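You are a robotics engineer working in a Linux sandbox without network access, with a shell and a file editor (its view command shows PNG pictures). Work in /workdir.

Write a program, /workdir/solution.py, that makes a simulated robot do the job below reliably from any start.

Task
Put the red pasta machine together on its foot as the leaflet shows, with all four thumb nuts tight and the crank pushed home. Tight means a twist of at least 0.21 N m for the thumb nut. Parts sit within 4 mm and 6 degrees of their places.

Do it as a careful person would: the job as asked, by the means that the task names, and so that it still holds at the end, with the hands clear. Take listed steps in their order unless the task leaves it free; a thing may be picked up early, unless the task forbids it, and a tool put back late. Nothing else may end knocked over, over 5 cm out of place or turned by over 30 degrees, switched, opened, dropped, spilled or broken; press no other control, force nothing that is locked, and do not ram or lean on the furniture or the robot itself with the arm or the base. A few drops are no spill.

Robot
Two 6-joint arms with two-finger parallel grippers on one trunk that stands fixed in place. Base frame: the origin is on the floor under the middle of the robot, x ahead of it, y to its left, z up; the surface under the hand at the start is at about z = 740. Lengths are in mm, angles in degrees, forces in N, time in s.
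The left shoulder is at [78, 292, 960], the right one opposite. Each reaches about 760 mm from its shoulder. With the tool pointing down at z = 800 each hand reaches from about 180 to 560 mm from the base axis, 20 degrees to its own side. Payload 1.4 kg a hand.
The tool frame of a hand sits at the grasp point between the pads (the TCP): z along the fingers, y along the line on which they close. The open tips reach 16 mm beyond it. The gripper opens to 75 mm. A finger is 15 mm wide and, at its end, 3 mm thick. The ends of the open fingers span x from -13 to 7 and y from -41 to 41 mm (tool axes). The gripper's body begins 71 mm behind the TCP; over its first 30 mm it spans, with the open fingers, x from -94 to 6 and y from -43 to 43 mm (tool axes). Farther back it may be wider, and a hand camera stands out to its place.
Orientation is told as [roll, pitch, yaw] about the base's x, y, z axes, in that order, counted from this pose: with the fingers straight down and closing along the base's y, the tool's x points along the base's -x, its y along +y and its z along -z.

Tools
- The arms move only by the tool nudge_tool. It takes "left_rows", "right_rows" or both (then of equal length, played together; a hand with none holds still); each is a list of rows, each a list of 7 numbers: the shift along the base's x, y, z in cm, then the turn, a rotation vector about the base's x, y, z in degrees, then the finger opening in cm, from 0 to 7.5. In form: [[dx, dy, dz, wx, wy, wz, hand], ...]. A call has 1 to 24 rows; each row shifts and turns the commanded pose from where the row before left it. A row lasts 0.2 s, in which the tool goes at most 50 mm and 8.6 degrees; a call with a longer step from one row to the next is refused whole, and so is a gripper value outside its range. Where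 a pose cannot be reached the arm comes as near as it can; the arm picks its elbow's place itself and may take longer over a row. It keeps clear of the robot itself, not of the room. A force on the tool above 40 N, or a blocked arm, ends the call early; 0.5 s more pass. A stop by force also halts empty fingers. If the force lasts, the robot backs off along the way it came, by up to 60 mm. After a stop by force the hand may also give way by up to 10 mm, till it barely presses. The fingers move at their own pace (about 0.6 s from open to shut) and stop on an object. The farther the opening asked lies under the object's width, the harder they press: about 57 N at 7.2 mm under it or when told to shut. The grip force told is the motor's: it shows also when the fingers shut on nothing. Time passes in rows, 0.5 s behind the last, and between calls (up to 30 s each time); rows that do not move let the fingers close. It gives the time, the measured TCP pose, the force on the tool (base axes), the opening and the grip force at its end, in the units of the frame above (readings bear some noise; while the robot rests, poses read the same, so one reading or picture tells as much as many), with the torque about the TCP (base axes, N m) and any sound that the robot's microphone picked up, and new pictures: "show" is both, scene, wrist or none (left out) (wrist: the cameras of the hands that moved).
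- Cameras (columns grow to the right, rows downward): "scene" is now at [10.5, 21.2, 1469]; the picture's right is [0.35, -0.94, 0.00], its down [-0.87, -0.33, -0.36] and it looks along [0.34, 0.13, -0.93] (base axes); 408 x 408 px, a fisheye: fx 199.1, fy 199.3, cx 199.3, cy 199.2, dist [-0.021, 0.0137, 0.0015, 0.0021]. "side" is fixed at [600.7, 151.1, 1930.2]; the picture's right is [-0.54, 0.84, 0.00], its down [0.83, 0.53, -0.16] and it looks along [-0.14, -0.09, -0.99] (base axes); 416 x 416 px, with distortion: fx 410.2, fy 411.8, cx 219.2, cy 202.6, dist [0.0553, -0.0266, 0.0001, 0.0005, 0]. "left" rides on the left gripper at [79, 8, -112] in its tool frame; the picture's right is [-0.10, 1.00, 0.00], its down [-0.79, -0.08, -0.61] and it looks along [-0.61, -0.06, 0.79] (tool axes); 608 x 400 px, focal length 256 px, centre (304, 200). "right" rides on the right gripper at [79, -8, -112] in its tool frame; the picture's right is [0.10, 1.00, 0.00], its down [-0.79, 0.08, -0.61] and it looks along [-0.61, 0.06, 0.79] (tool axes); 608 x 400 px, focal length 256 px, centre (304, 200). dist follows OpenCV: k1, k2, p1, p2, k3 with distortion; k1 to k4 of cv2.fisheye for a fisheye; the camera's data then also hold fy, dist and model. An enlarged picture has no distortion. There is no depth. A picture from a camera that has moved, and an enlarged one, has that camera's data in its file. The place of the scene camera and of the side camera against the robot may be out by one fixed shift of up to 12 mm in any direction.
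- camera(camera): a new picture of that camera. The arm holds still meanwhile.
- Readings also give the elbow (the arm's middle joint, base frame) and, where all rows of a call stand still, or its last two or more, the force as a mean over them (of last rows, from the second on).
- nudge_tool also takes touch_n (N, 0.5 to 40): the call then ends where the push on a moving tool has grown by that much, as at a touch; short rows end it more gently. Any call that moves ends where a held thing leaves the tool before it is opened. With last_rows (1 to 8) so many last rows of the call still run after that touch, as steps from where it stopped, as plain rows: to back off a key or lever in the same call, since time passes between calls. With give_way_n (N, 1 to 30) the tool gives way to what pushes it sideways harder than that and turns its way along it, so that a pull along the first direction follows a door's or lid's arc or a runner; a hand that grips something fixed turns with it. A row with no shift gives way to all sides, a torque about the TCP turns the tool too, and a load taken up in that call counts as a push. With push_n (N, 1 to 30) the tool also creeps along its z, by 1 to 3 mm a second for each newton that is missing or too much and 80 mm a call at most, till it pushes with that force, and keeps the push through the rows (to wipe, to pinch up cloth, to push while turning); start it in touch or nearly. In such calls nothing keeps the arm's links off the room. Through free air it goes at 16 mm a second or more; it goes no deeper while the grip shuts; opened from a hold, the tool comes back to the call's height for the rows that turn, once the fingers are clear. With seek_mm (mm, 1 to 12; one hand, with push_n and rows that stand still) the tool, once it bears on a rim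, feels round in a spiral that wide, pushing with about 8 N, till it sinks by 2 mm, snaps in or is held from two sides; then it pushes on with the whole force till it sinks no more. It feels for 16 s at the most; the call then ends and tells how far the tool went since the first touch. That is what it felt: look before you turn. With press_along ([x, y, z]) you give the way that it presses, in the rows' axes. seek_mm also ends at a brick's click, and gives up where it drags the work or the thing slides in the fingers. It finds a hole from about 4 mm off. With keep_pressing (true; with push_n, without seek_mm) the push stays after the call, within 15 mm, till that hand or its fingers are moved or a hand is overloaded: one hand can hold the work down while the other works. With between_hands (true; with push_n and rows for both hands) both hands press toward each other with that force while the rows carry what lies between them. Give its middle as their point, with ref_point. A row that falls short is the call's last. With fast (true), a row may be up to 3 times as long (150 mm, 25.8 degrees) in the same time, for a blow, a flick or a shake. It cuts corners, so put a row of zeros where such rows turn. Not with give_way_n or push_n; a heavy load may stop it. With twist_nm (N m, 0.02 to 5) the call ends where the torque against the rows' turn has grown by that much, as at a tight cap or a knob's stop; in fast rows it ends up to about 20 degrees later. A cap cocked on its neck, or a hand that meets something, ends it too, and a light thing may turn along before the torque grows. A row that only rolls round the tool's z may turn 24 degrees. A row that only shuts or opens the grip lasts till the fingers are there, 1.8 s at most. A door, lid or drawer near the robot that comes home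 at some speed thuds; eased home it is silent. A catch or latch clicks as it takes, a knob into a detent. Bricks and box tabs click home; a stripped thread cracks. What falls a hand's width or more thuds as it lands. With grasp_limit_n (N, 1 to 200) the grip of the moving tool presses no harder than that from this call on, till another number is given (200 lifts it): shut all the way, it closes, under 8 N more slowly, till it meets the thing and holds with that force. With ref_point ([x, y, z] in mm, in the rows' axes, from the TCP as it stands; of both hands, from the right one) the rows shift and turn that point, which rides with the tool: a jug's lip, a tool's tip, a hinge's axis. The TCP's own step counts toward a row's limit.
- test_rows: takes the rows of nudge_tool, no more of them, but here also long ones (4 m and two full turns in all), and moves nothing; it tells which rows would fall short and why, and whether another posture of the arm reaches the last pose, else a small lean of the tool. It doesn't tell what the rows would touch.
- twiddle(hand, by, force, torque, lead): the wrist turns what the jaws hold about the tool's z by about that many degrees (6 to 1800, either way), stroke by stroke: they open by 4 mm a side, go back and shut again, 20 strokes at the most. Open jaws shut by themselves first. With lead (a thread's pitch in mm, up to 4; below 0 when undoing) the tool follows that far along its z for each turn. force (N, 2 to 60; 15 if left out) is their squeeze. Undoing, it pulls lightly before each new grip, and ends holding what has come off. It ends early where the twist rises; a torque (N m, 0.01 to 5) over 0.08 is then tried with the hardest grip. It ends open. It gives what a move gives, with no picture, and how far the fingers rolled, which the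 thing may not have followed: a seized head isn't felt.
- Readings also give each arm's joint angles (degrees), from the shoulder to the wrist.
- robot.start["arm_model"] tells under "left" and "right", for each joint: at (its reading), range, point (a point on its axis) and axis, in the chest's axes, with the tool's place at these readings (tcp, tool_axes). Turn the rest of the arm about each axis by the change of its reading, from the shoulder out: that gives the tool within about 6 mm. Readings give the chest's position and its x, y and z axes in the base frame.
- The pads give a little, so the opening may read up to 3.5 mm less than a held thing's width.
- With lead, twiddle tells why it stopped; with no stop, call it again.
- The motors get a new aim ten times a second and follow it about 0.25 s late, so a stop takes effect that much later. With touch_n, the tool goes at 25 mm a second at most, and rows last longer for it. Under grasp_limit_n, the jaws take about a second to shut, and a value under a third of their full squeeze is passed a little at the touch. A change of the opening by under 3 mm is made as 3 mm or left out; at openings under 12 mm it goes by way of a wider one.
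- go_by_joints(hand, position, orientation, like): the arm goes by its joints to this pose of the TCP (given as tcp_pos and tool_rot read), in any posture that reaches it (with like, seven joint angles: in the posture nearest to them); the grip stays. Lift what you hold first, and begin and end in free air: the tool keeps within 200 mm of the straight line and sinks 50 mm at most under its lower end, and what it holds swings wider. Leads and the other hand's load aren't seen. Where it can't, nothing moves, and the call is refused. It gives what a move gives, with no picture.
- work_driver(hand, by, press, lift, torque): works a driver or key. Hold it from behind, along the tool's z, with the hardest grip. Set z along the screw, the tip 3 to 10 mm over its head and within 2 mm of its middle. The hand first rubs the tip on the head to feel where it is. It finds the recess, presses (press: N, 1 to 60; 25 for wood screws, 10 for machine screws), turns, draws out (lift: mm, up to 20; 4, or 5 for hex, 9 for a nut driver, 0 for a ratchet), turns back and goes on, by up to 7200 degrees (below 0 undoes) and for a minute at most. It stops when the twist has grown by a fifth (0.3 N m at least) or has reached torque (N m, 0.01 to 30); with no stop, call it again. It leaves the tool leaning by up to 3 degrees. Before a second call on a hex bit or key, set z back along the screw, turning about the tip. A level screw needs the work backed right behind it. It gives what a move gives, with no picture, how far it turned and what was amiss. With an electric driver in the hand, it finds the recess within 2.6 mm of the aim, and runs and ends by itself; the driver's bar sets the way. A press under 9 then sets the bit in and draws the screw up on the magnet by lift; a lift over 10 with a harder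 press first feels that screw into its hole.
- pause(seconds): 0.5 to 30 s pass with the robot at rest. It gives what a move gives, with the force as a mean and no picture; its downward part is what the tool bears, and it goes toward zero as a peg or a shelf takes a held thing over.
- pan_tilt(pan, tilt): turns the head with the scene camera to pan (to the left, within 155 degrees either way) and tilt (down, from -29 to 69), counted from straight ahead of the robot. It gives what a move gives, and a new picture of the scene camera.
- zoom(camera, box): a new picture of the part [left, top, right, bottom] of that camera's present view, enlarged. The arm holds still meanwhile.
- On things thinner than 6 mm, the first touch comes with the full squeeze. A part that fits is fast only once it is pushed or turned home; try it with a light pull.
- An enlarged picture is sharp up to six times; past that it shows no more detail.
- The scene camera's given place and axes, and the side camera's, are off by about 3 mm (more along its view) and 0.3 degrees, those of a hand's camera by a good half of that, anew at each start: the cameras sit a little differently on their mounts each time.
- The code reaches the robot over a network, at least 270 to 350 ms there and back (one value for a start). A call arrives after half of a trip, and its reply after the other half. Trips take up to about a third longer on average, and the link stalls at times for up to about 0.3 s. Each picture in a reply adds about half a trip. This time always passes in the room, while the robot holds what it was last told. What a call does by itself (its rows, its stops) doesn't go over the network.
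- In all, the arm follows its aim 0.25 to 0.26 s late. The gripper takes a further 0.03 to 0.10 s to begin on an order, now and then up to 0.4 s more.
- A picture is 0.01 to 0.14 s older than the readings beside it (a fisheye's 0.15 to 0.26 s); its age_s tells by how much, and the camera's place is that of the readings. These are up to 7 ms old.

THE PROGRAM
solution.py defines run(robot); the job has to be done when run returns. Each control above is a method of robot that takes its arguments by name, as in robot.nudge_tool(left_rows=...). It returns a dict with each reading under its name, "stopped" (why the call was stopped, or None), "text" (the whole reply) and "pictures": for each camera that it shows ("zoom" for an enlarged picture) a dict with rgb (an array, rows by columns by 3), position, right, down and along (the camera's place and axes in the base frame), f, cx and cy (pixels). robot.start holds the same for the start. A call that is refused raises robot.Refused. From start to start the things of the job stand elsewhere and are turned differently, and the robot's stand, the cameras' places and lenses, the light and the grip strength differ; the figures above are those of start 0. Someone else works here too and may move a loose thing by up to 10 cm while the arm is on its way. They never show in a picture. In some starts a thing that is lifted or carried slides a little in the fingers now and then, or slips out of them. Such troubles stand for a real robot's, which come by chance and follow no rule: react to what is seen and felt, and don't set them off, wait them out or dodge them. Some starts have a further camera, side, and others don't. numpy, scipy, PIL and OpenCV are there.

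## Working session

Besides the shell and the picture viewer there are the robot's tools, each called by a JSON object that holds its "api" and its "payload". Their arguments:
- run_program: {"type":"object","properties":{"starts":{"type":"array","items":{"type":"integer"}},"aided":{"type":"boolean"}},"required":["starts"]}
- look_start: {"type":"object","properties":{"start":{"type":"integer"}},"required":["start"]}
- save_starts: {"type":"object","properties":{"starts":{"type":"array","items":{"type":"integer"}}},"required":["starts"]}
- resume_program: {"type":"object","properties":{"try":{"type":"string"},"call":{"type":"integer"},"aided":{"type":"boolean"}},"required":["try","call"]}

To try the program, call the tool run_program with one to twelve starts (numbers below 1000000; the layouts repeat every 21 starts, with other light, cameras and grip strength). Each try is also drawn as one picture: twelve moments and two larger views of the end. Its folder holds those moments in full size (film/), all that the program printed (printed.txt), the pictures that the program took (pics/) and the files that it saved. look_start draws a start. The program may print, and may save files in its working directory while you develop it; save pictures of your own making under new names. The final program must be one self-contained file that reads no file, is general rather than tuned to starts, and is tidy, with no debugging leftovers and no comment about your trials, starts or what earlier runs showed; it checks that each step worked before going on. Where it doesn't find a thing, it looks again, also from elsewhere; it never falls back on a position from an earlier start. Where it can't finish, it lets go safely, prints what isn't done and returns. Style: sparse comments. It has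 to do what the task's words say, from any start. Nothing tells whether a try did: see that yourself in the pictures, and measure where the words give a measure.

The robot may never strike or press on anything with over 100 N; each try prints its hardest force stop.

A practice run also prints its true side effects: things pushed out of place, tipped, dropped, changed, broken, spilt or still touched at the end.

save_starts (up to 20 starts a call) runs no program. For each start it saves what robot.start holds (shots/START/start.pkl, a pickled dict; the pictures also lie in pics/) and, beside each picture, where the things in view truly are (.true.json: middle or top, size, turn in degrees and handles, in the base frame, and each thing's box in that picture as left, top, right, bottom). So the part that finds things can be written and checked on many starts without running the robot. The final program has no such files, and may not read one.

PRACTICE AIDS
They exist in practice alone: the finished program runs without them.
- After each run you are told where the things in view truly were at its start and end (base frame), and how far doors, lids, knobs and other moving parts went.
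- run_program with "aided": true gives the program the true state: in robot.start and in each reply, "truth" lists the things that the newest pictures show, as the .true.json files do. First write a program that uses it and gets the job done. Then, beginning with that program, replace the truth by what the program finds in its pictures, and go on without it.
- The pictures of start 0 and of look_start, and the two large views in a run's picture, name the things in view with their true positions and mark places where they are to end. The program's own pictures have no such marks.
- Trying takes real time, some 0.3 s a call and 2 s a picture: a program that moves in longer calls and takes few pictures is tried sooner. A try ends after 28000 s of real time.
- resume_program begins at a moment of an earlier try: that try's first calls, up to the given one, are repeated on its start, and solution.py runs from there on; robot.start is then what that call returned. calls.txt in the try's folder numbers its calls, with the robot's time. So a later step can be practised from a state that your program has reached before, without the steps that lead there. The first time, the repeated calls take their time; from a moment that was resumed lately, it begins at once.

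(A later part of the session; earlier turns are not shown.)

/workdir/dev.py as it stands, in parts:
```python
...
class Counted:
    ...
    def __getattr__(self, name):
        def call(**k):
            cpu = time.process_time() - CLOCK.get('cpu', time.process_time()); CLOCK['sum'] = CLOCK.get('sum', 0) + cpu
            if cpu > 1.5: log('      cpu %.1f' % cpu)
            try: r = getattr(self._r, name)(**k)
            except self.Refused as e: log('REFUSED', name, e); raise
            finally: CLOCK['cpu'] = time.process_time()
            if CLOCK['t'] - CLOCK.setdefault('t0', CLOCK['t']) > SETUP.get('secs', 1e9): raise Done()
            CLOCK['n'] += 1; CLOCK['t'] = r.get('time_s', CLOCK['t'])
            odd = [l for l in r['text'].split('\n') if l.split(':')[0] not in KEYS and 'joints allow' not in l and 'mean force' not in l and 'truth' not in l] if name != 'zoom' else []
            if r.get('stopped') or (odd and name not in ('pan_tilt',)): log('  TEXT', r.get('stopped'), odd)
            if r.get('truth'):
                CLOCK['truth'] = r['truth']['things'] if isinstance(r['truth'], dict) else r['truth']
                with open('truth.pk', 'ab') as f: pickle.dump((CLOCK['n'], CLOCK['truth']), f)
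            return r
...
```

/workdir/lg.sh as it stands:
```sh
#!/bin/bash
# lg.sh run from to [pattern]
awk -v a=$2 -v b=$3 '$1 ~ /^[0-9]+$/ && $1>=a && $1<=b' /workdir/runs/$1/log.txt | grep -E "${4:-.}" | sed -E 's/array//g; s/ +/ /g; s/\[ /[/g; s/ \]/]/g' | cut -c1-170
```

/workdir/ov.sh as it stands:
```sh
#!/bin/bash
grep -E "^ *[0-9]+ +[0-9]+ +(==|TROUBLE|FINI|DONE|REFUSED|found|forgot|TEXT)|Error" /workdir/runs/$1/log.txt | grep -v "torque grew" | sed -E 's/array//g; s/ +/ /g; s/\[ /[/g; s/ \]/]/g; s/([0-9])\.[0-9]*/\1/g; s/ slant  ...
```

```bash
cd /workdir; cat src/d_arm.py
```

```text
# ---------------------------------------------------------------- kinematics

SIDES = {'left': 1, 'right': -1}
DOWN = np.diag([-1.0, 1.0, -1.0])
TOOL = pose(DOWN, (-44, 0, -166.3))
JOINT_LOW = np.array([-148.0, -88, 22, -87, 3, -118])
JOINT_HIGH = np.array([173.0, 118, 174, 87, 177, 118])
ROW_UNITS = np.array([10.0, 10, 10, 1, 1, 1])
STIFFNESS = np.radians([80.0, 80, 80, 10, 10, 10])
LINK_WEIGHTS = [(1, (0, 0, 132), 13.7), (2, (122, 0, 55), 9.8), (3, (0, 0, -40), 4.4), (4, (0, 0, 0), 3.9),
                (6, (-30, 0, -110), 6.9)]


def hinge(axis, degrees, at):
    a = np.radians(degrees)
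    i, j = (axis + 1) % 3, (axis + 2) % 3
    m = np.tile(pose(EYE, at), np.shape(a) + (1, 1))
    m[..., i, i] = m[..., j, j] = np.cos(a)
    m[..., j, i], m[..., i, j] = np.sin(a), -np.sin(a)
    return m


def chain(side, q):
    """The frames of the six links and of the tool, for one posture or an array of them."""
    q = np.moveaxis(np.asarray(q, float), -1, 0)
    steps = [hinge(2, -side * q[0], (60, 300 * side, 960)), hinge(1, q[1], (20, 0, 0)), hinge(1, q[2] - 90, (0, 0, 264)),
             hinge(1, q[3] - 90, (245, 0, 60)), hinge(0, side * (q[4] - 90), (0, 0, -74)),
             hinge(2, side * q[5], (0, 0, 0)), TOOL]
    return list(itertools.accumulate(steps, np.matmul))


def solve(side, tool):
    """Joint angles for one tool pose or an array of them; nan out of reach."""
    flange = tool @ inv(TOOL)
    x, y, z = np.moveaxis(flange[..., :3, 3] - (60, 300 * side, 960), -1, 0)
    heading = np.degrees(np.arctan2(y, x))
    m = hinge(2, -heading, (0, 0, 0)) @ flange
    pitch = np.arctan2(m[..., 0, 2], m[..., 2, 2])
    roll, yaw = np.arcsin(np.clip(-m[..., 1, 2], -1, 1)), np.arctan2(m[..., 1, 0], m[..., 1, 1])
    out, up = np.hypot(x, y) - 20 + 74 * np.sin(pitch), z + 74 * np.cos(pitch)
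    upper, fore = 264, np.hypot(245, 60)
    with np.errstate(invalid='ignore'):
        bend = np.arccos((out ** 2 + up ** 2 - upper ** 2 - fore ** 2) / (2 * upper * fore))
    shoulder = np.arctan2(out, up) - np.arctan2(fore * np.sin(bend), upper + fore * np.cos(bend))
    elbow = bend + np.arctan2(60, 245)
    return np.stack([-side * heading, *np.degrees([shoulder, elbow, pitch + np.pi - shoulder - elbow]),
                     90 + side * np.degrees(roll), side * np.degrees(yaw)], -1)


def jacobian(side, q, point):
    """The twist of a point that rides with the tool, per degree of each joint."""
    links = chain(side, q)
    axes = np.array([m[:3, k] * s for m, k, s in zip(links, (2, 1, 1, 1, 0, 2), (-side, 1, 1, 1, side, side))])
    return np.c_[np.radians(np.cross(axes, point - np.array([m[:3, 3] for m in links[:6]]))), axes].T


def refined(side, q, sigma, tool):
    """Joint angles from a guess that is good to sigma, and a reading of the tool's pose."""
    scale = 1 / np.repeat((0.08, 0.04), 3)
    slope, miss = jacobian(side, q, tool[:3, 3]) * scale[:, None], offset(tool, chain(side, q)[6]) * scale
    return q + np.linalg.solve(slope.T @ slope + np.eye(6) / sigma ** 2, slope.T @ miss)


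def torques(side, q, point, wrench):
    return np.degrees(jacobian(side, q, point)[:3].T @ wrench[:3]) / 1000 + jacobian(side, q, point)[3:].T @ wrench[3:]


def slack(q):
    """How many degrees the nearest joint has left; negative out of reach."""
    return np.nan_to_num(np.minimum(q - JOINT_LOW, JOINT_HIGH - q).min(-1), nan=-99)


def picture_place(picture):
    u, _, v = np.linalg.svd(np.array([picture['right'], picture['down'], picture['along']], float).T)
    return pose(u @ v, picture['position'])


# ---------------------------------------------------------------- an arm

class Trouble(Exception):
    """A step did not work out."""


class Slipped(Trouble):
    """A part has left the hand."""


class Arm:
    """Moves one arm against its friction and keeps track of how far its readings are from the truth."""

    # The error holds: joint offsets, shift of the base, twist of the camera, passing joint errors (play and flex).
    ERROR_SIGMAS = np.r_[1.5, 2.5, 2.5, 2.5, 1.5, 1.5, 8, 8, 5, 2, 2, 2, 0.25, 0.25, 0.25, [0.15] * 6]
    LEAST_STEP = np.array([0.06, 0.15, 0.35, 0.1, 0.06, 0.08])
    STEP_NOISE = np.array([0.08, 0.2, 0.45, 0.14, 0.08, 0.1])

    def __init__(self, robot, name):
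        self.robot, self.name, self.side = robot, name, SIDES[name]
        self.error, self.error_cov = np.zeros(21), np.diag(self.ERROR_SIGMAS ** 2)
        self.command = self.read_tool(robot.start)
        self.lens = View(robot.start['pictures'][name], picture_place(robot.start['pictures'][name]))
        self.mount = inv(self.command) @ self.lens.place
        self.q = solve(self.side, self.command)
        self.width = self.opening = min(75.0, robot.start[name + '_gripper_width'])
        self.bias, self.extra_band = np.array([0, -0.2, -0.15, -0.1, 0, 0]), np.zeros(6)
        self.pulse_leads = {way: np.zeros(6) for way in BOTH}
        self.held = self.in_hand = None
        self.weight, self.force, self.parked, self.heard, self.calls = 0.0, np.zeros(3), False, '', 0

    def read_tool(self, reply):
        turn = Rotation.from_euler('xyz', reply[self.name + '_tool_rot'], degrees=True).as_matrix()
        return pose(turn @ DOWN, reply[self.name + '_tcp_pos'])

    def links(self, q=None, error=None):
        q, error = self.q if q is None else q, self.error if error is None else error
        shift = pose(EYE, error[6:9])
        return [shift @ m for m in chain(self.side, q + error[:6] + error[15:])]

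    def tool(self, q=None):
        return self.links(q)[6]

    def camera(self, q=None, error=None):
        error = self.error if error is None else error
        return self.links(q, error)[6] @ nudged(self.mount, error[9:15])

    def joints(self, tool):
        return solve(self.side, pose(EYE, -self.error[6:9]) @ tool) - self.error[:6] - self.error[15:]

    def jacobian(self, point, q=None):
        q = self.q if q is None else q
        return jacobian(self.side, q + self.error[:6], point - self.error[6:9])

    def note_joints(self, q):
        moved = np.abs(q - self.q)
        fade = np.r_[np.ones(15), np.exp(-moved.max() / 25) * np.ones(6)]
        noise = np.r_[np.zeros(15), 0.15 ** 2 * (1 - fade[15:] ** 2) + 0.1 ** 2 * np.minimum(moved / 0.5, 1) + 0.02 ** 2]
        self.error = self.error * fade
        self.error_cov = self.error_cov * np.outer(fade, fade) + np.diag(noise)
        self.q = q
        self.carry()

    def carry(self):
        if self.held:
            self.held.place = self.tool() @ self.in_hand

    def sensitivity(self, place_of, point):
        """How each part of the error moves a point that rides with place_of(error)."""
        now = place_of(self.error)
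        return lever(point - now[:3, 3]) @ np.array([offset(place_of(self.error + 0.01 * e), now) / 0.01 for e in np.eye(21)]).T

    def doubt(self, point):
        """The covariance of the camera's place, told at a point."""
        slope = self.sensitivity(lambda error: self.camera(error=error), point)
        return slope @ self.error_cov @ slope.T

    def learn(self, place_of, seen, point, information, floor=(0.3, 0.1)):
        """Takes in that place_of(error) was measured as seen; information holds for a twist about point."""
        information = np.linalg.solve(np.eye(6) + information * np.repeat(floor, 3) ** 2, information)
        prior = self.error
        for _ in range(3):
            slope, motion = self.sensitivity(place_of, point), seen @ inv(place_of(self.error))
            gain = self.error_cov @ slope.T @ np.linalg.solve(information @ slope @ self.error_cov @ slope.T + np.eye(6), information)
            self.error = prior + gain @ (twist_at(motion, point) + slope @ (self.error - prior))
        self.error_cov = self.error_cov - gain @ slope @ self.error_cov
        self.error_cov = (self.error_cov + self.error_cov.T) / 2
        self.carry()

    def band(self, q):
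        """How far a joint's aim has to lead before it moves."""
        links = chain(self.side, q)
        load = sum(w * norm((apply(links[k], at) - links[1][:3, 3])[:2]) for k, at, w in LINK_WEIGHTS) / 1000
        return np.array([0.45, 0.17 * (load + 0.3 * self.weight), 1.0, 1.3, 1.02, 0.97]) + self.extra_band

    def rest_aim(self, q, wrench=None, point=(0, 0, 0)):
        """The aim that holds the arm and its load at q, exerting a wrench (N, N m) at a point of the tool."""
        tool = chain(self.side, q)[6]
        lead = 0 if wrench is None else torques(self.side, q, apply(tool, point), wrench)
        if self.held:
            middle = apply(tool @ self.in_hand, self.held.shape.middle)
            lead = lead + torques(self.side, q, middle, np.r_[self.weight * UP, 0, 0, 0])
        return q + self.bias + lead / STIFFNESS

    def send(self, aims, openings=None, **options):
        """Plays joint aims, one a row, cut into rows that the robot takes."""
        rows, ends, last, pace = [], [], self.command, 3 if options.get('fast') else 1
        for i, aim in enumerate(aims):
            self.opening = float(np.clip(self.opening if openings is None else openings[i], 0, 75))
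            goal = chain(self.side, np.clip(aim, JOINT_LOW, JOINT_HIGH))[6]
            step = offset(goal, last)
            for left in range(int(max(norm(step[:3]) / 49, norm(step[3:]) / 8.4) / pace) + 1, 0, -1):
                row = (offset(goal, last) / left / ROW_UNITS).round(2) * (i == 0 or np.any(aim != aims[i - 1]))
                last = nudged(last, row * ROW_UNITS)
                rows.append([*map(float, row), round(self.opening / 10, 2)])
                ends.append(last)
        self.calls += 1
        self.parked, self.heard = False, ''
        for i in range(0, len(rows), 24):
            reply = self.robot.nudge_tool(**{self.name + '_rows': rows[i:i + 24]}, **options)
            self.take(reply, ends[i:i + 24][-1])
            self.heard += reply['text']
            if reply['stopped'] and 'twist_nm' in options:
                return True
            if reply['stopped']:
                raise (Slipped if 'left the tool' in reply['stopped'] else Trouble)(reply['stopped'])
            if 'out of reach' in reply['text']:
                self.command = self.read_tool(reply)
                self.reset_command()
                raise Trouble('out of reach')

    def take(self, reply, command):
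        tool = self.read_tool(reply)
        self.command = tool if reply['stopped'] else command
        self.width, self.force = reply[self.name + '_gripper_width'], np.array(reply[self.name + '_contact_force'])
        self.torque = np.array(reply[self.name + '_wrist_torque'])  # DEBUG
        self.note_joints(refined(self.side, np.delete(reply[self.name + '_joint angles'], 2), 0.04, tool))

    def reset_command(self):
        """Rows are relative and their errors add up, so now and then the command is set anew by an absolute move."""
        q = np.clip(self.rest_aim(self.q), JOINT_LOW + 1, JOINT_HIGH - 1)
        tool, self.calls = chain(self.side, q)[6], 0
        angles = Rotation.from_matrix(tool[:3, :3] @ DOWN).as_euler('xyz', degrees=True)
        q0 = self.q  # DEBUG
        try:
            self.take(self.robot.go_by_joints(hand=self.name, position=tool[:3, 3].tolist(), orientation=angles.tolist(),
                                              like=np.insert(q, 2, 0).tolist()), tool)
            log('   reset moved', self.q - q0)  # DEBUG
        except self.robot.Refused:
            pass

    def leads(self, path, least):
        """For each waypoint, the way that each joint is being driven: -1, 0 or 1."""
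        reached, way, ways = self.q.copy(), np.zeros(6), []
        for i, q in enumerate(path):
            ahead = path[min(i + 2, len(path) - 1)] - reached
            turning = (np.abs(ahead) > least) & (np.sign(ahead) == np.sign(q - reached))
            way = np.where(turning, np.sign(ahead), way)
            reached = np.where((q - reached) * way > 0, q, reached)
            ways.append(way)
        return np.array(ways)

    def follow(self, path, opening=None, free=True):
        """Runs through joint waypoints, one a row. In free air it learns from where the joints come to rest."""
        start, ways = self.q, self.leads(path, self.LEAST_STEP)
        aims = [self.rest_aim(q) + way * self.band(q) for q, way in zip(path, ways)]
        aims += aims[-1:] * 2 + [self.rest_aim(path[-1])]
        self.send(aims, None if opening is None else [opening] * len(aims))
        if free:
            short = np.clip(path[-1] - self.q, -1.2, 1.2)
            driven = (ways[-1] != 0) & ((np.abs(self.q - start) > 0.25) | (short * ways[-1] > 0.3))
            self.bias = np.clip(self.bias + 0.25 * short * driven, -1.2, 1.2)
            self.extra_band = np.clip(self.extra_band + 0.1 * short * ways[-1] * driven, -0.5, 1.2)

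    def stride(self, legs, lead=0.0, **options):
        """Runs briskly through legs of joint waypoints, each of which begins by setting the fingers."""
        path, openings = [self.q], [self.opening]
        for waypoints, opening in legs:
            path += [path[-1], *waypoints, waypoints[-1]]
            openings += [opening] * (len(waypoints) + 2)
        aims = [self.rest_aim(q) + way * self.band(q) for q, way in zip(path, self.leads(path, self.LEAST_STEP))]
        aims = aims[:-2] + [aims[-1] + lead] * 2 + [self.rest_aim(path[-1])]
        return self.send(aims, openings + openings[-1:], fast=True, **options)

    def pressing(self, path, wrenches, point):
        """The aims for joint waypoints in contact. Small moves are left to the shoulder and to the wrenches."""
        shoulder = np.arange(6) == 1
        ways = self.leads(path, np.where(shoulder, 0.15, 0.8))
        ways *= shoulder | (np.abs(np.diff([self.q, *path], axis=0)) > 0.03)
        return [self.rest_aim(q, w, point) + way * self.band(q) for q, w, way in zip(path, wrenches, ways)]

    def press(self, path, wrenches, point):
        aims = self.pressing(path, wrenches, point)
        self.send(aims + aims[-1:] + [self.rest_aim(path[-1])])

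    def pulse(self, step, free=True):
        """Steps some joints a little, while their friction holds the others."""
        start, way = self.q, np.sign(step)
        rest = self.rest_aim(start + step)
        self.send([rest + way * self.band(start) + sum((way == w) * self.pulse_leads[w] for w in BOTH)] * 3 + [rest])
        short = np.clip(start + step - self.q, -1, 1) + 0.15 * way * (np.abs(self.q - start) < 0.05)
        log('     pulse', step, 'got', self.q - start)  # DEBUG
        for w in BOTH if free else ():
            self.pulse_leads[w] = np.clip(self.pulse_leads[w] + 0.75 * short * (way == w), -1.5, 1.5)

    def sinking(self, depth, point):
        """The step of the shoulder alone that lowers a point of the tool."""
        return (np.arange(6) == 1) * -depth / self.jacobian(apply(self.tool(), point))[2, 1]

    def dip(self, depth, point, push):
        """Makes such a step with the wrist braced by a push."""
        step = self.sinking(depth, point)
        braced = self.rest_aim(self.q + step, np.r_[-push * UP, 0, 0, 0], point)
        lead = np.sign(step) * self.band(self.q) + (step != 0) * self.pulse_leads[1]
        self.send([braced + lead] * 3 + [self.rest_aim(self.q + step)])

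    def give(self, point):
        """The way along the table in which the wrist gives when a point is pressed down on something."""
        slope = self.jacobian(point)[:3, 3:5]
        weakest = slope[:, np.argmax(np.abs(slope[2]) / self.band(self.q)[3:5])]
        return unit(weakest * np.sign(weakest[2]) * (1, 1, 0))

    def correction(self, goal, point, weights, later=()):
        """The joint steps that best take the tool to a goal at a point, and the weighted miss without them.

        The joints named in later make their step afterwards, till the tool is there."""
        miss, slope = weights @ twist_at(goal @ inv(self.tool()), point), weights @ self.jacobian(point)
        noise, options = norm(slope, axis=0) * self.STEP_NOISE, []
        noise[list(later)] = 0
        for used in itertools.product(*[(True,) if j in later else (False, True) for j in range(6)]):
            used = np.array(used)
            part = slope * used
            step = np.linalg.solve(part.T @ part + np.diag(0.05 * noise ** 2 + 1e-6), part.T @ miss)
            options.append((np.hypot(norm(miss - part @ step), norm(noise[used] * np.hypot(1, step[used] / 2))), step * used))
        return min(options, key=lambda o: o[0])[1], options[0][0]

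    def trim(self, goal, point, weights, pulses=3):
        for _ in range(pulses):
            step, miss = self.correction(goal, point, weights)
            if miss < 1 or not step.any():
                break
            self.pulse(step)

    def sweep(self, a, b, stride=40.0):
        """Joint waypoints from a to b, at most a stride apart at the tool."""
        tools = chain(self.side, np.linspace(a, b, 9))[6]
        steps = np.array([offset(m, n) for m, n in zip(tools[1:], tools)])
        count = int(8 * max(norm(steps[:, :3], axis=1).max(), 5.5 * norm(steps[:, 3:], axis=1).max()) / stride) + 1
        return list(np.linspace(a, b, count + 1)[1:])

    def line(self, goal, stride=15.0):
        """Joint waypoints along the straight line to a tool pose."""
        start = self.tool()
        step = offset(goal, start)
        count = int(max(norm(step[:3]), 4 * norm(step[3:])) / stride) + 1
        path = self.joints(np.array([nudged(start, step * (i + 1) / count) for i in range(count)]))
        if slack(path[-1]) < -1:
            raise Trouble('out of reach')
        return list(path if np.isfinite(path).all() else np.linspace(self.q, path[-1], count + 1)[1:])

    def grip(self, opening, force=200):
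        self.send([self.rest_aim(self.q)] * 2, [opening] * 2, grasp_limit_n=force)

    def gripper(self, tool=None, width=None):
        tool, width = self.tool() if tool is None else tool, self.width if width is None else width
        return [(FINGERS[s], tool @ pose(EYE, (0, s * width / 2, 0))) for s in BOTH] + [(RAIL, tool)]
```

```bash
cd /workdir; sed -i 's/grep -v "torque grew"/grep -v "torque grew\\|stops so far\\|found \\[\\]"/' ov.sh; sed -i "s/and 'truth' not in l\]/and 'truth' not in l and 'stops so far' not in l]/" dev.py; grep -n "stops so far" dev.py | cut -c1-50; grep -m2 "stops so far" runs/021_start41/log.txt | cut -c1-400; ./lg.sh 021_start41 505 612 "dipped|nut at|stud|==|goal|anchor|load|aim" | head -110
```

```text
22:            odd = [l for l in r['text'].split('
1508  2936   TEXT stopped in row 3 (right hand): the force on the tool passed its limit at 40 N (the readings are from after the stop); the commanded pose is now the measured one ['stops so far: 1, the hardest at 40 N', 'stopped in row 3 (right hand): the force on the tool passed its limit at 40 N (the readings are from after the stop); the commanded pose is now the measured one']
1509  2942   TEXT None ['stops so far: 1, the hardest at 40 N']
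 512 1001 load [-0.25 0.43 0.45 -0.09 0.51 0.31] q 0.76 n 1111
 512 1001 goal [0. 0. 0. 0. 0. 180.] lean 18
 515 1009 anchor [-1.9 0.72 0.58 -0.02 0.26 0.23] q 0.78 n 3087
 515 1009 load [-0.27 0.02 0.25 0.43 -0.06 -0.21] q 0.81 n 603
 517 1012 anchor [-0.47 -0.06 0.29 -0.46 0.07 -0.2] q 0.76 n 3068
 517 1012 load [-0.35 -0.26 0.14 -0.07 0.08 -0.19] q 0.79 n 901
 517 1012 aim [0.21 -1.38 7.13 0.49 -0.03 -0.27] miss 1.2
 518 1014 aim [0.24 -1.61 7.06 0.56 -0.09 0.13] miss 1.3
 519 1015 aim [0.52 -0.78 7.04 0.74 -0.15 0.2] miss 0.8
 520 1015 anchor [-0.28 0.16 0.03 -0.04 -0.07 -0.02] q 0.76 n 3076
 520 1015 load [-0.13 0.79 -0.14 -0.22 0.06 0.12] q 0.79 n 902
 520 1015 aim [0.71 -0.28 6.93 0.56 -0.02 0.33] miss 0.7
 523 1023 anchor [-1.68 0.1 0.22 -0.22 0.04 -0.3] q 0.78 n 3112
 523 1023 load [-0.84 0.01 0.37 -0.64 0.14 -0.2] q 0.79 n 732
 526 1027 anchor [-0.9 -0.97 0.2 -0.1 0.05 -0.12] q 0.75 n 2985
 527 1027 == nut right from [664.52 -265.81 748.5] to [559.57 -35.13 882.] cost 9.3 final 1 rough 0 gap 9 lean 36 36 slant [0. 0. 0.] pinch [0. 0. 12.] [0. 1. 0.]
 540 1051 load [-0.04 -0.42 -0.09 -0.17 0.13 -1.18] q 0.81 n 1164
 540 1051 goal [0. 0. 0. 0. 0. 60.] lean 36
 542 1057 anchor [0.01 1.36 -1.11 0.1 0.07 0.16] q 0.81 n 3476
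 542 1057 load [0.04 0.06 -0.1 -0.27 0.03 -0.02] q 0.87 n 248
 544 1060 anchor [1.15 0.88 -0.23 0.31 0. 0.11] q 0.75 n 4145
 544 1060 stud [0.42 -0.04 0.02 -0. 0. -0.] q 0.84 n 125
 545 1060 anchor [0.3 0.44 -0.42 0.15 -0.04 0.02] q 0.73 n 2965
 545 1060 load [0.12 0.06 -0.1 0.21 0.11 0.06] q 0.85 n 732
 545 1060 aim [-1.26 -1.12 7.86 -0.36 0.28 -0.23] miss 3.5
 546 1063 aim [0.98 0.81 8.7 -0.57 -1.98 4.71] miss 0.7
 547 1064 dipped to [-1.11 -0.39 9.63 -0.9 -1.09 -0.01] [1.3 -0.2 1.]
 548 1066 dipped to [-1.29 -0.21 9.34 -0.96 -1.08 -0.01] [-2.6 -0.6 -0.2]
 549 1066 anchor [-0.15 -0.21 -0.94 0. 0.11 -0.03] q 0.72 n 2695
 549 1066 load [0.21 0.19 -0.41 0.1 -0.14 0.18] q 0.83 n 785
 549 1066 nut at [-1. 0.22 9.95 -0.86 -1.32 0.2]
 551 1068 anchor [0.54 0.9 0.15 0.21 -0.11 0.19] q 0.74 n 2834
 551 1068 load [-0.04 -0.12 -0.06 0.01 0.05 -0.24] q 0.86 n 759
 551 1068 aim [-1.58 -0.75 2.98 -0.91 -1.39 -0.23] miss 2.7
 552 1070 aim [-0.11 0.96 4.03 0.04 -0.42 -3.41] miss 1.2
 553 1072 aim [0.68 0.05 3.3 -0.38 -0.7 -3.43] miss 0.5
 554 1072 anchor [0.21 0.05 -0.38 0. 0.02 -0.05] q 0.72 n 2864
 554 1072 load [0.35 0.25 -0.31 0.15 0.03 0.12] q 0.84 n 752
 554 1072 aim [0.87 0.31 3.38 -0.23 -0.69 -3.26] miss 0.7
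 555 1074 dipped to [0.47 1.1 10.04 -0.38 -0.39 0.06] [-1.6 -0.7 1.]
 556 1076 dipped to [0.36 1.6 9.9 -0.37 -0.4 0.14] [-3. -1.5 -0.3]
 557 1076 anchor [-0.8 1.71 -0.49 0.07 0. 0.23] q 0.73 n 2627
 557 1076 load [0.05 -0. -0.07 0. -0.02 0.09] q 0.86 n 773
 557 1076 nut at [0.86 -0.18 10.45 -0.44 -0.42 -0.]
 559 1078 anchor [-0.21 0.07 0.62 0.01 0.14 -0.04] q 0.72 n 2918
 559 1078 load [0.06 0.32 -0.16 0.04 0.05 -0.23] q 0.87 n 736
 559 1078 aim [4.15 1.57 4.32 -0.15 -1.06 -0.21] miss 4.8
 560 1080 aim [1.91 0.96 3.44 -0.21 -0.36 -0.6] miss 2.1
 561 1082 aim [0.91 0.15 2.73 -0.03 0.91 -3.53] miss 0.8
 562 1082 anchor [0.1 0.57 -0.34 0.09 -0.09 0.03] q 0.71 n 2524
 562 1082 load [0.15 0.04 0.1 -0.02 -0.01 0.25] q 0.86 n 762
 562 1082 aim [1.02 -0.29 3.23 -0.14 0.98 -3.31] miss 1.0
 563 1084 dipped to [-0.27 -1.5 6.63 -0.54 1.38 0.18] [-1.5 -0.2 0.5]
 564 1084 anchor [0.89 0.93 -0.62 0.18 -0.22 0.11] q 0.72 n 2102
 564 1084 load [-0.08 -0.15 0.04 0.21 -1.22 -0.45] q 0.85 n 870
 564 1084 nut at [-0.95 -2.4 7.41 -0.49 0.39 -0.38]
 567 1089 anchor [0.77 -1.75 -0.19 0.01 0.1 -0.1] q 0.75 n 2914
 567 1089 load [0.3 0.43 -0.46 0.16 -0.03 0.16] q 0.86 n 740
 567 1089 aim [1.09 -0.54 10.71 0.17 -1.06 -0.2] miss 1.4
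 568 1091 aim [1.38 0.34 11.22 0.31 -1.57 1.28] miss 0.5
 569 1092 dipped to [-0.17 -0.19 9.33 -0.12 -0.47 0.02] [-1.9 -1.9 1.5]
 570 1094 dipped to [-0.34 -0.25 9.12 -0.17 -0.43 0.03] [-4. -2.1 -1.]
 571 1094 anchor [-0.39 0.26 -0.42 0.04 0.06 0.02] q 0.71 n 2296
 571 1094 load [0.18 -0.33 -0.04 0.12 0.13 0.22] q 0.84 n 835
 571 1094 nut at [0.1 -0.79 9.6 -0.08 -0.35 0.23]
 573 1097 anchor [0.49 -0.05 0.61 0.08 -0.08 0.03] q 0.73 n 2907
 573 1097 load [-0.08 -0.1 -0.04 -0.06 0.05 0.13] q 0.85 n 772
 573 1097 aim [-0.47 -1.09 5.55 0.06 -0.83 0.29] miss 2.2
 574 1099 aim [0.64 0.39 5.9 0.03 -2.12 3.37] miss 0.7
 575 1100 dipped to [0.46 1.7 9.68 -0.17 -1.56 0.1] [-1.7 -0.4 1.]
 576 1102 dipped to [0.32 2.04 9.43 -0.1 -1.52 0.2] [-5.1 -2.1 -1.5]
 577 1102 anchor [-1.55 0.67 -0.69 -0.05 0.14 0.05] q 0.73 n 2644
 577 1102 load [0.18 -0.06 -0.03 0.05 0.03 -0.18] q 0.83 n 812
 577 1102 nut at [1.76 1.23 10.12 -0. -1.63 -0.03]
 579 1104 anchor [1.56 -0.25 0.45 0.16 -0.11 -0.01] q 0.74 n 2972
 579 1104 load [-0.27 0.07 0.03 -0.02 0.1 -0.02] q 0.87 n 754
 579 1104 aim [2.66 0.2 7.35 0.14 -2.16 -0.19] miss 2.6
 580 1106 aim [0.82 0.48 7.08 0.76 -0.61 -2.85] miss 0.4
 581 1108 dipped to [-0.65 1.95 9.81 0.47 -0.05 0.07] [-0.9 -0.7 -0.5]
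 582 1110 dipped to [-0.48 1.79 9.62 0.48 -0.03 0.08] [-2.8 -1.1 -0.6]
 583 1110 anchor [-0. 0.43 -1. 0.02 -0. 0.04] q 0.74 n 2472
 583 1110 load [0.49 0.11 -0.25 0.19 0.02 0.29] q 0.84 n 814
 583 1110 nut at [-0.05 1.49 10.39 0.66 -0.01 0.32]
 585 1112 anchor [-0.05 0.1 0.12 0.05 0.03 -0.01] q 0.75 n 3012
 585 1112 load [0.01 -0.05 -0.13 -0.13 -0.07 -0.46] q 0.87 n 664
 585 1112 aim [1.64 3.61 17.33 1.2 -1.73 -0.11] miss 3.7
 586 1114 aim [1.19 0.16 5.94 0.23 -0.06 -2.72] miss 0.6
 587 1116 dipped to [0.49 -1.07 9.29 -0.01 0.53 0.04] [-0.9 -0.2 -0.2]
 588 1117 dipped to [0.48 -1.15 9. 0.02 0.57 0.05] [-3.8 -2.1 -0.8]
 589 1117 anchor [0.29 1.16 -0.8 0.15 0.05 0.17] q 0.73 n 2336
 589 1117 load [0.02 -0.05 -0.04 0.18 0.02 -0.] q 0.83 n 839
 589 1117 nut at [-0.12 -2.23 10.06 0.05 0.54 -0.12]
 592 1121 anchor [-0.14 0.45 0.91 0.05 -0.1 0.06] q 0.74 n 2717
 592 1121 load [0.35 0.17 -0.22 0.02 0.19 0.11] q 0.85 n 734
 592 1121 aim [2.83 -0.41 6.34 0.34 0.14 -0.01] miss 2.7
 593 1124 aim [1.39 0.54 5.88 0.91 1.35 -2.33] miss 1.1
 594 1125 aim [-0.15 0.06 4.82 0.07 0.08 2.48] miss 1.0
 596 1127 anchor [0.35 -0.25 -0.7 0.05 -0.02 0.07] q 0.74 n 2896
 596 1127 load [-0.1 0.02 0.05 0.03 0.07 -0.23] q 0.84 n 765
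 596 1127 aim [-0. 0.57 5.89 0.1 -0.4 3.58] miss 0.9
 597 1129 dipped to [-2.71 0.27 10.04 -0.07 0.11 0.08] [-1.4 0. 0.7]
 598 1131 dipped to [-3.11 1.5 9.73 -0.05 0.14 0.15] [-4.4 -1.5 -1.2]
 599 1131 anchor [-1.27 1.75 -0.66 -0.01 0.05 0.1] q 0.72 n 2545
 599 1131 load [0.07 -0.16 -0.1 0.07 -0.03 -0.15] q 0.84 n 792
 599 1131 nut at [-1.99 -0.48 10.3 0.03 0.06 -0.1]
 601 1133 anchor [-0.1 0.69 0.67 0.1 -0.04 0.07] q 0.74 n 2930
 601 1133 load [-0.2 0.22 -0.05 -0.06 0.07 -0.03] q 0.86 n 742
 601 1133 aim [-1.69 -0.38 4.81 0.18 -0.47 -0.18] miss 2.9
 602 1136 aim [1.62 1.15 5.76 0.44 -1.33 0.08] miss 1.7
 603 1137 aim [1.12 0.39 5.42 0.59 -0.37 -2.3] miss 0.6
```

```bash
cd /workdir; cat src/c_parts.py; grep "push test\|   crank\|heard" runs/021_start37/log.txt | cut -c1-200
```

```text
# ---------------------------------------------------------------- the machine

STUD_X, STUD_Y, STUD_TOP = 43.0, 87.0, 103.5
STUD = [(0, 3), (STUD_TOP - 2, 3), (STUD_TOP, 2)]
FRAME_TOP, YOKE_TOP, ROLLER_X, FOOT_HEIGHT = 62.0, 94.0, 13.5, 48.0
BOTH = (-1, 1)


def foot_shape():
    pieces = [box((-60, 60), (-102, 102), (-8, 0), PALE), box((-85, 85), (-105, 105), (-FOOT_HEIGHT, -8), WOOD)]
    for a in BOTH:
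        pieces.append(box((a * 27, a * 30.7), (-55.4, 55.4), (0, 4), PALE))
        for b in BOTH:
            pieces += [lathe((a * STUD_X, b * STUD_Y, 0), STUD, 2, PALE),
                       lathe((a * 73.3, b * 80, 0), [(-8, 3.9), (-5.4, 3.9)], 2, PALE)]
    return Shape(pieces)


def frame_shape(boss_radius, boss_material):
    lines = loop(ring((0, 23, 30), 5.4, 1), (0, 1, 0)) if boss_material == MIRROR else []
    for s in BOTH:
        a, b, c, d = s * 1.4, s * 25.6, s * 10.75, s * 16.25
        rim = [(c, -11), (c, -7.6), (a, -7.6), (a, 7.6), (b, 7.6), (b, -7.6), (d, -7.6), (d, -11)]
        lines += loop([(*p, FRAME_TOP) for p in rim], UP, False) + loop(ring((s * STUD_X, 0, FRAME_TOP), 3.6, 2), UP)
        lines += loop([(c, -11, FRAME_TOP), (c, -11, 40), (d, -11, 40), (d, -11, FRAME_TOP)], (0, -1, 0), False)
    return Shape([box((-55, 55), (-11, 11), (0, FRAME_TOP), RED),
                  lathe((0, 0, 30), [(11, boss_radius), (23, boss_radius)], 1, boss_material)], lines)


def yoke_shape():
    pieces = [box((-55, 55), (-11, 11), (21, 31.8), RED), lathe((0, 0, 0), [(31.8, 3), (38, 3), (41, 1.6)], 2, PALE)]
    pieces += [box((s * 26.7, s * 55), (-11, 11), (0, 21), RED) for s in BOTH]
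    return Shape(pieces, [e for s in BOTH for e in loop(ring((s * STUD_X, 0, 31.8), 4, 2), UP)])


def bearing_shape():
    pieces = [box((-11.5, 11.5), (-7, 7), (0, 11.2), BRASS)]
    for s in BOTH:
        prong = [(5.55, 11.2), (11.5, 11.2), (11.5, 30), (7.55, 30), (5.55, 26.8)]
        for outline in (prong, [(5.55, 11.2), (5.55, 14.5), (2.2, 11.2)]):
            pieces.append(prism([(s * x, z) for x, z in outline], (-7, 7), 1, BRASS))
    return Shape(pieces, step=1.2)


def hopper_shape():
    pieces, lines = [], []
    for s in BOTH:
        pieces += [prism([(s * 16.4, 0), (s * 13.6, 0), (s * 26.6, 35.6), (s * 29.4, 35.6)], (-70.1, 70.1), 1, PALE),
                   prism([(16.4, 0), (-16.4, 0), (-29.4, 35.6), (29.4, 35.6)], (s * 70.1, s * 73.3), 1, PALE),
                   box((-11.1, 11.1), (s * 73.3, s * 97.4), (8.1, 11.3), PALE)]
        lines += loop(ring((0, s * STUD_Y, 11.3), 3.85, 2), UP)
    return Shape(pieces, lines)


def crank_shape():
    return Shape([lathe((0, 0, 0), [(0, 4), (20.4, 4), (21.4, 3)], 1, PALE),
                  lathe((0, 0, 0), [(-14, 9), (-13, 10), (-1, 10), (0, 9)], 1, PALE),
                  box((-5.6, 5.6), (-9.9, -5.2), (-63, -8), PALE),
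                  lathe((0, 0, -58.4), [(-9.9, 6.6), (-12.9, 9.6), (-59.6, 9.6), (-64.6, 5.6)], 1, WOOD)], step=1.5)


def rack_shape():
    cleats = [box((x + a * gap, x + a * (gap + 4)), (b * 44, b * 56), (8, 12.5), WOOD)
              for x, gap in ((71.3, 2.6), (34, 2.6), (-13.6, 12), (-66.4, 12)) for a in BOTH for b in BOTH]
    return Shape([box((-90, 90), (-100, 100), (0, 8), WOOD)] + cleats, step=4)


SHAPES = {
    'leaflet': Shape([prism([(0, 0), (152, 264), (156, 264), (156, 0)], (-211.5, 211.5), 1, PALE)], step=6),
    'rack': rack_shape(),
    'machine': Shape([box((-57, 57), (-101, 101), (0, 112), RED)], step=50),
    'foot': foot_shape(),
    'stud': Shape([lathe((0, 0, -YOKE_TOP), [(YOKE_TOP - 4, 3)] + STUD[1:], 2, PALE)], step=0.6),
    'dial frame': frame_shape(16, BLACK),
    'crank frame': frame_shape(11, MIRROR),
    'chute': Shape([prism([(-26, 0), (26, 0), (26, 35.5), (-26, 10)], (-74.5, 74.5), 1, PALE)]),
    'scraper': Shape([box((-2, 2), (-83, 83), (0, 11.2), BLUE), box((-2, 2), (-73, 73), (11.2, 15), BLUE)], step=1.5),
    'bearing': bearing_shape(),
    'roller': Shape([lathe((0, 0, 0), [(-h, r), (h, r)], 1, PALE, 32) for h, r in ((74, 12.5), (93, 4.9))]),
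    'yoke': yoke_shape(),
    'nut': Shape([lathe((0, 0, 0), [(4.7, 14), (17, 14)], 2, BLACK, 12), lathe((0, 0, 0), [(0, 8), (4.7, 8)], 2, BRASS)],
                 loop(ring((0, 0, 17), 3.3, 2), UP), step=1.2),
    'hopper': hopper_shape(),
    'crank': crank_shape(),
}


# ---------------------------------------------------------------- the gripper

# Along a finger: z, the x of its sloping edge, and how far its inner and outer face lie from the pad's plane.
FINGER = np.array([(16, -6, 0, 2.8), (-5, -25, 0.7, 7.3), (-38, -65, 1.9, 18.5), (-64, -94, 2.8, 28)])
FINGER_EDGE = 6.0
FINGERS = {s: Shape([Piece([(x, s * y, z) for z, far, *faces in pair for x in (FINGER_EDGE, far) for y in faces], BLACK)
                     for pair in zip(FINGER, FINGER[1:])], step=1.5) for s in BOTH}
TRUNK = Shape([box((-110, 112), (-460, 460), (820, 900), BLACK), box((-50, 50), (-50, 50), (900, 1550), BLACK)], step=200)
RAIL = Shape([box((-94, 7), (-46, 46), (-90, -62), BLACK)], step=20)


class Thing:
    def __init__(self, kind, place):
        self.become(kind, place)
        self.fitted = self.upset = self.unproven = False
        self.evidence, self.moves, self.failures = np.zeros((2, 2)), 0, []

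    def become(self, kind, place):
        self.kind, self.place, self.shape = kind, place, SHAPES[kind]

    def body(self):
        return self.shape, self.place

    def shunned(self, arm, grips):
        """An extra cost for grips like those that have failed."""
        return sum(4.0 * (hand is arm) * (norm(grips[:, :3, 3] - grip[:3, 3], axis=1) < 10)
                   * (grips[:, :3, 2] @ grip[:3, 2] > 0.96) for hand, grip in self.failures)

    def middle(self):
        return apply(self.place, self.shape.middle)
 202   420      crank [ 5.03 -2.45 -1.68  3.73 -7.5   0.94] q 0.77 n 1467
 202   420    crank [ 0.83 -4.41 -0.6   3.76 -7.48  0.94] {'centre': [519.0, -82.0, 787.0], 'yaw': -88.0, 'tilt': 8}
 214   448    push test 15 [-1.81  5.2   0.6   0.21 -0.06  0.56] [  0.3 -12.9  -0.1]
 215   450    push test 28 [-2.79  8.85  1.78  0.35 -0.22  0.9 ] [ -0.4 -23.8  -2.2]
 216   453    push test 34 [-3.45 10.79  1.91  0.42 -0.24  1.08] [ -0.9 -29.9   0. ]
 217   457    push test 0 [-0.53  0.88 -0.13 -0.07  0.02  0.11] [-1.  -0.9  0.2]
 218   459    push test -3 [ 1.09 -2.12 -0.31 -0.1   0.06 -0.28] [-0.6  0.8 -0.5]
 219   461    push test -5.5 [ 1.91 -4.63 -0.31 -0.16  0.16 -0.56] [-1.2  1.2  0.3]
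 220   463    push test 0 [ 0.33 -1.14 -0.2  -0.06  0.18 -0.14] [-1.5  0.2 -0.3]
 221   466    push test 20 [-2.41  6.78  1.12  0.19  0.02  0.69] [  0.3 -16.9  -1.8]
 222   469    push test 0 [-0.13 -0.38 -0.02 -0.07  0.17 -0.04] [-0.9  0.9 -0.5]
 224   469      crank [ 1.14  0.27 -0.59  0.2  -1.96  0.  ] q 0.82 n 1005
 224   469    crank [ 0.09  0.16 -0.69  0.21 -1.96  0.  ] {'centre': [516.0, -80.0, 789.0], 'yaw': -90.0, 'tilt': 1}
 228   475      crank [ 0.37  0.01 -0.75  2.64 -1.02 -0.38] q 0.80 n 1367
 228   475    crank [-0.02 -1.38  0.18  2.65 -1.01 -0.38] {'centre': [516.0, -80.0, 788.0], 'yaw': -90.0, 'tilt': 3}
```

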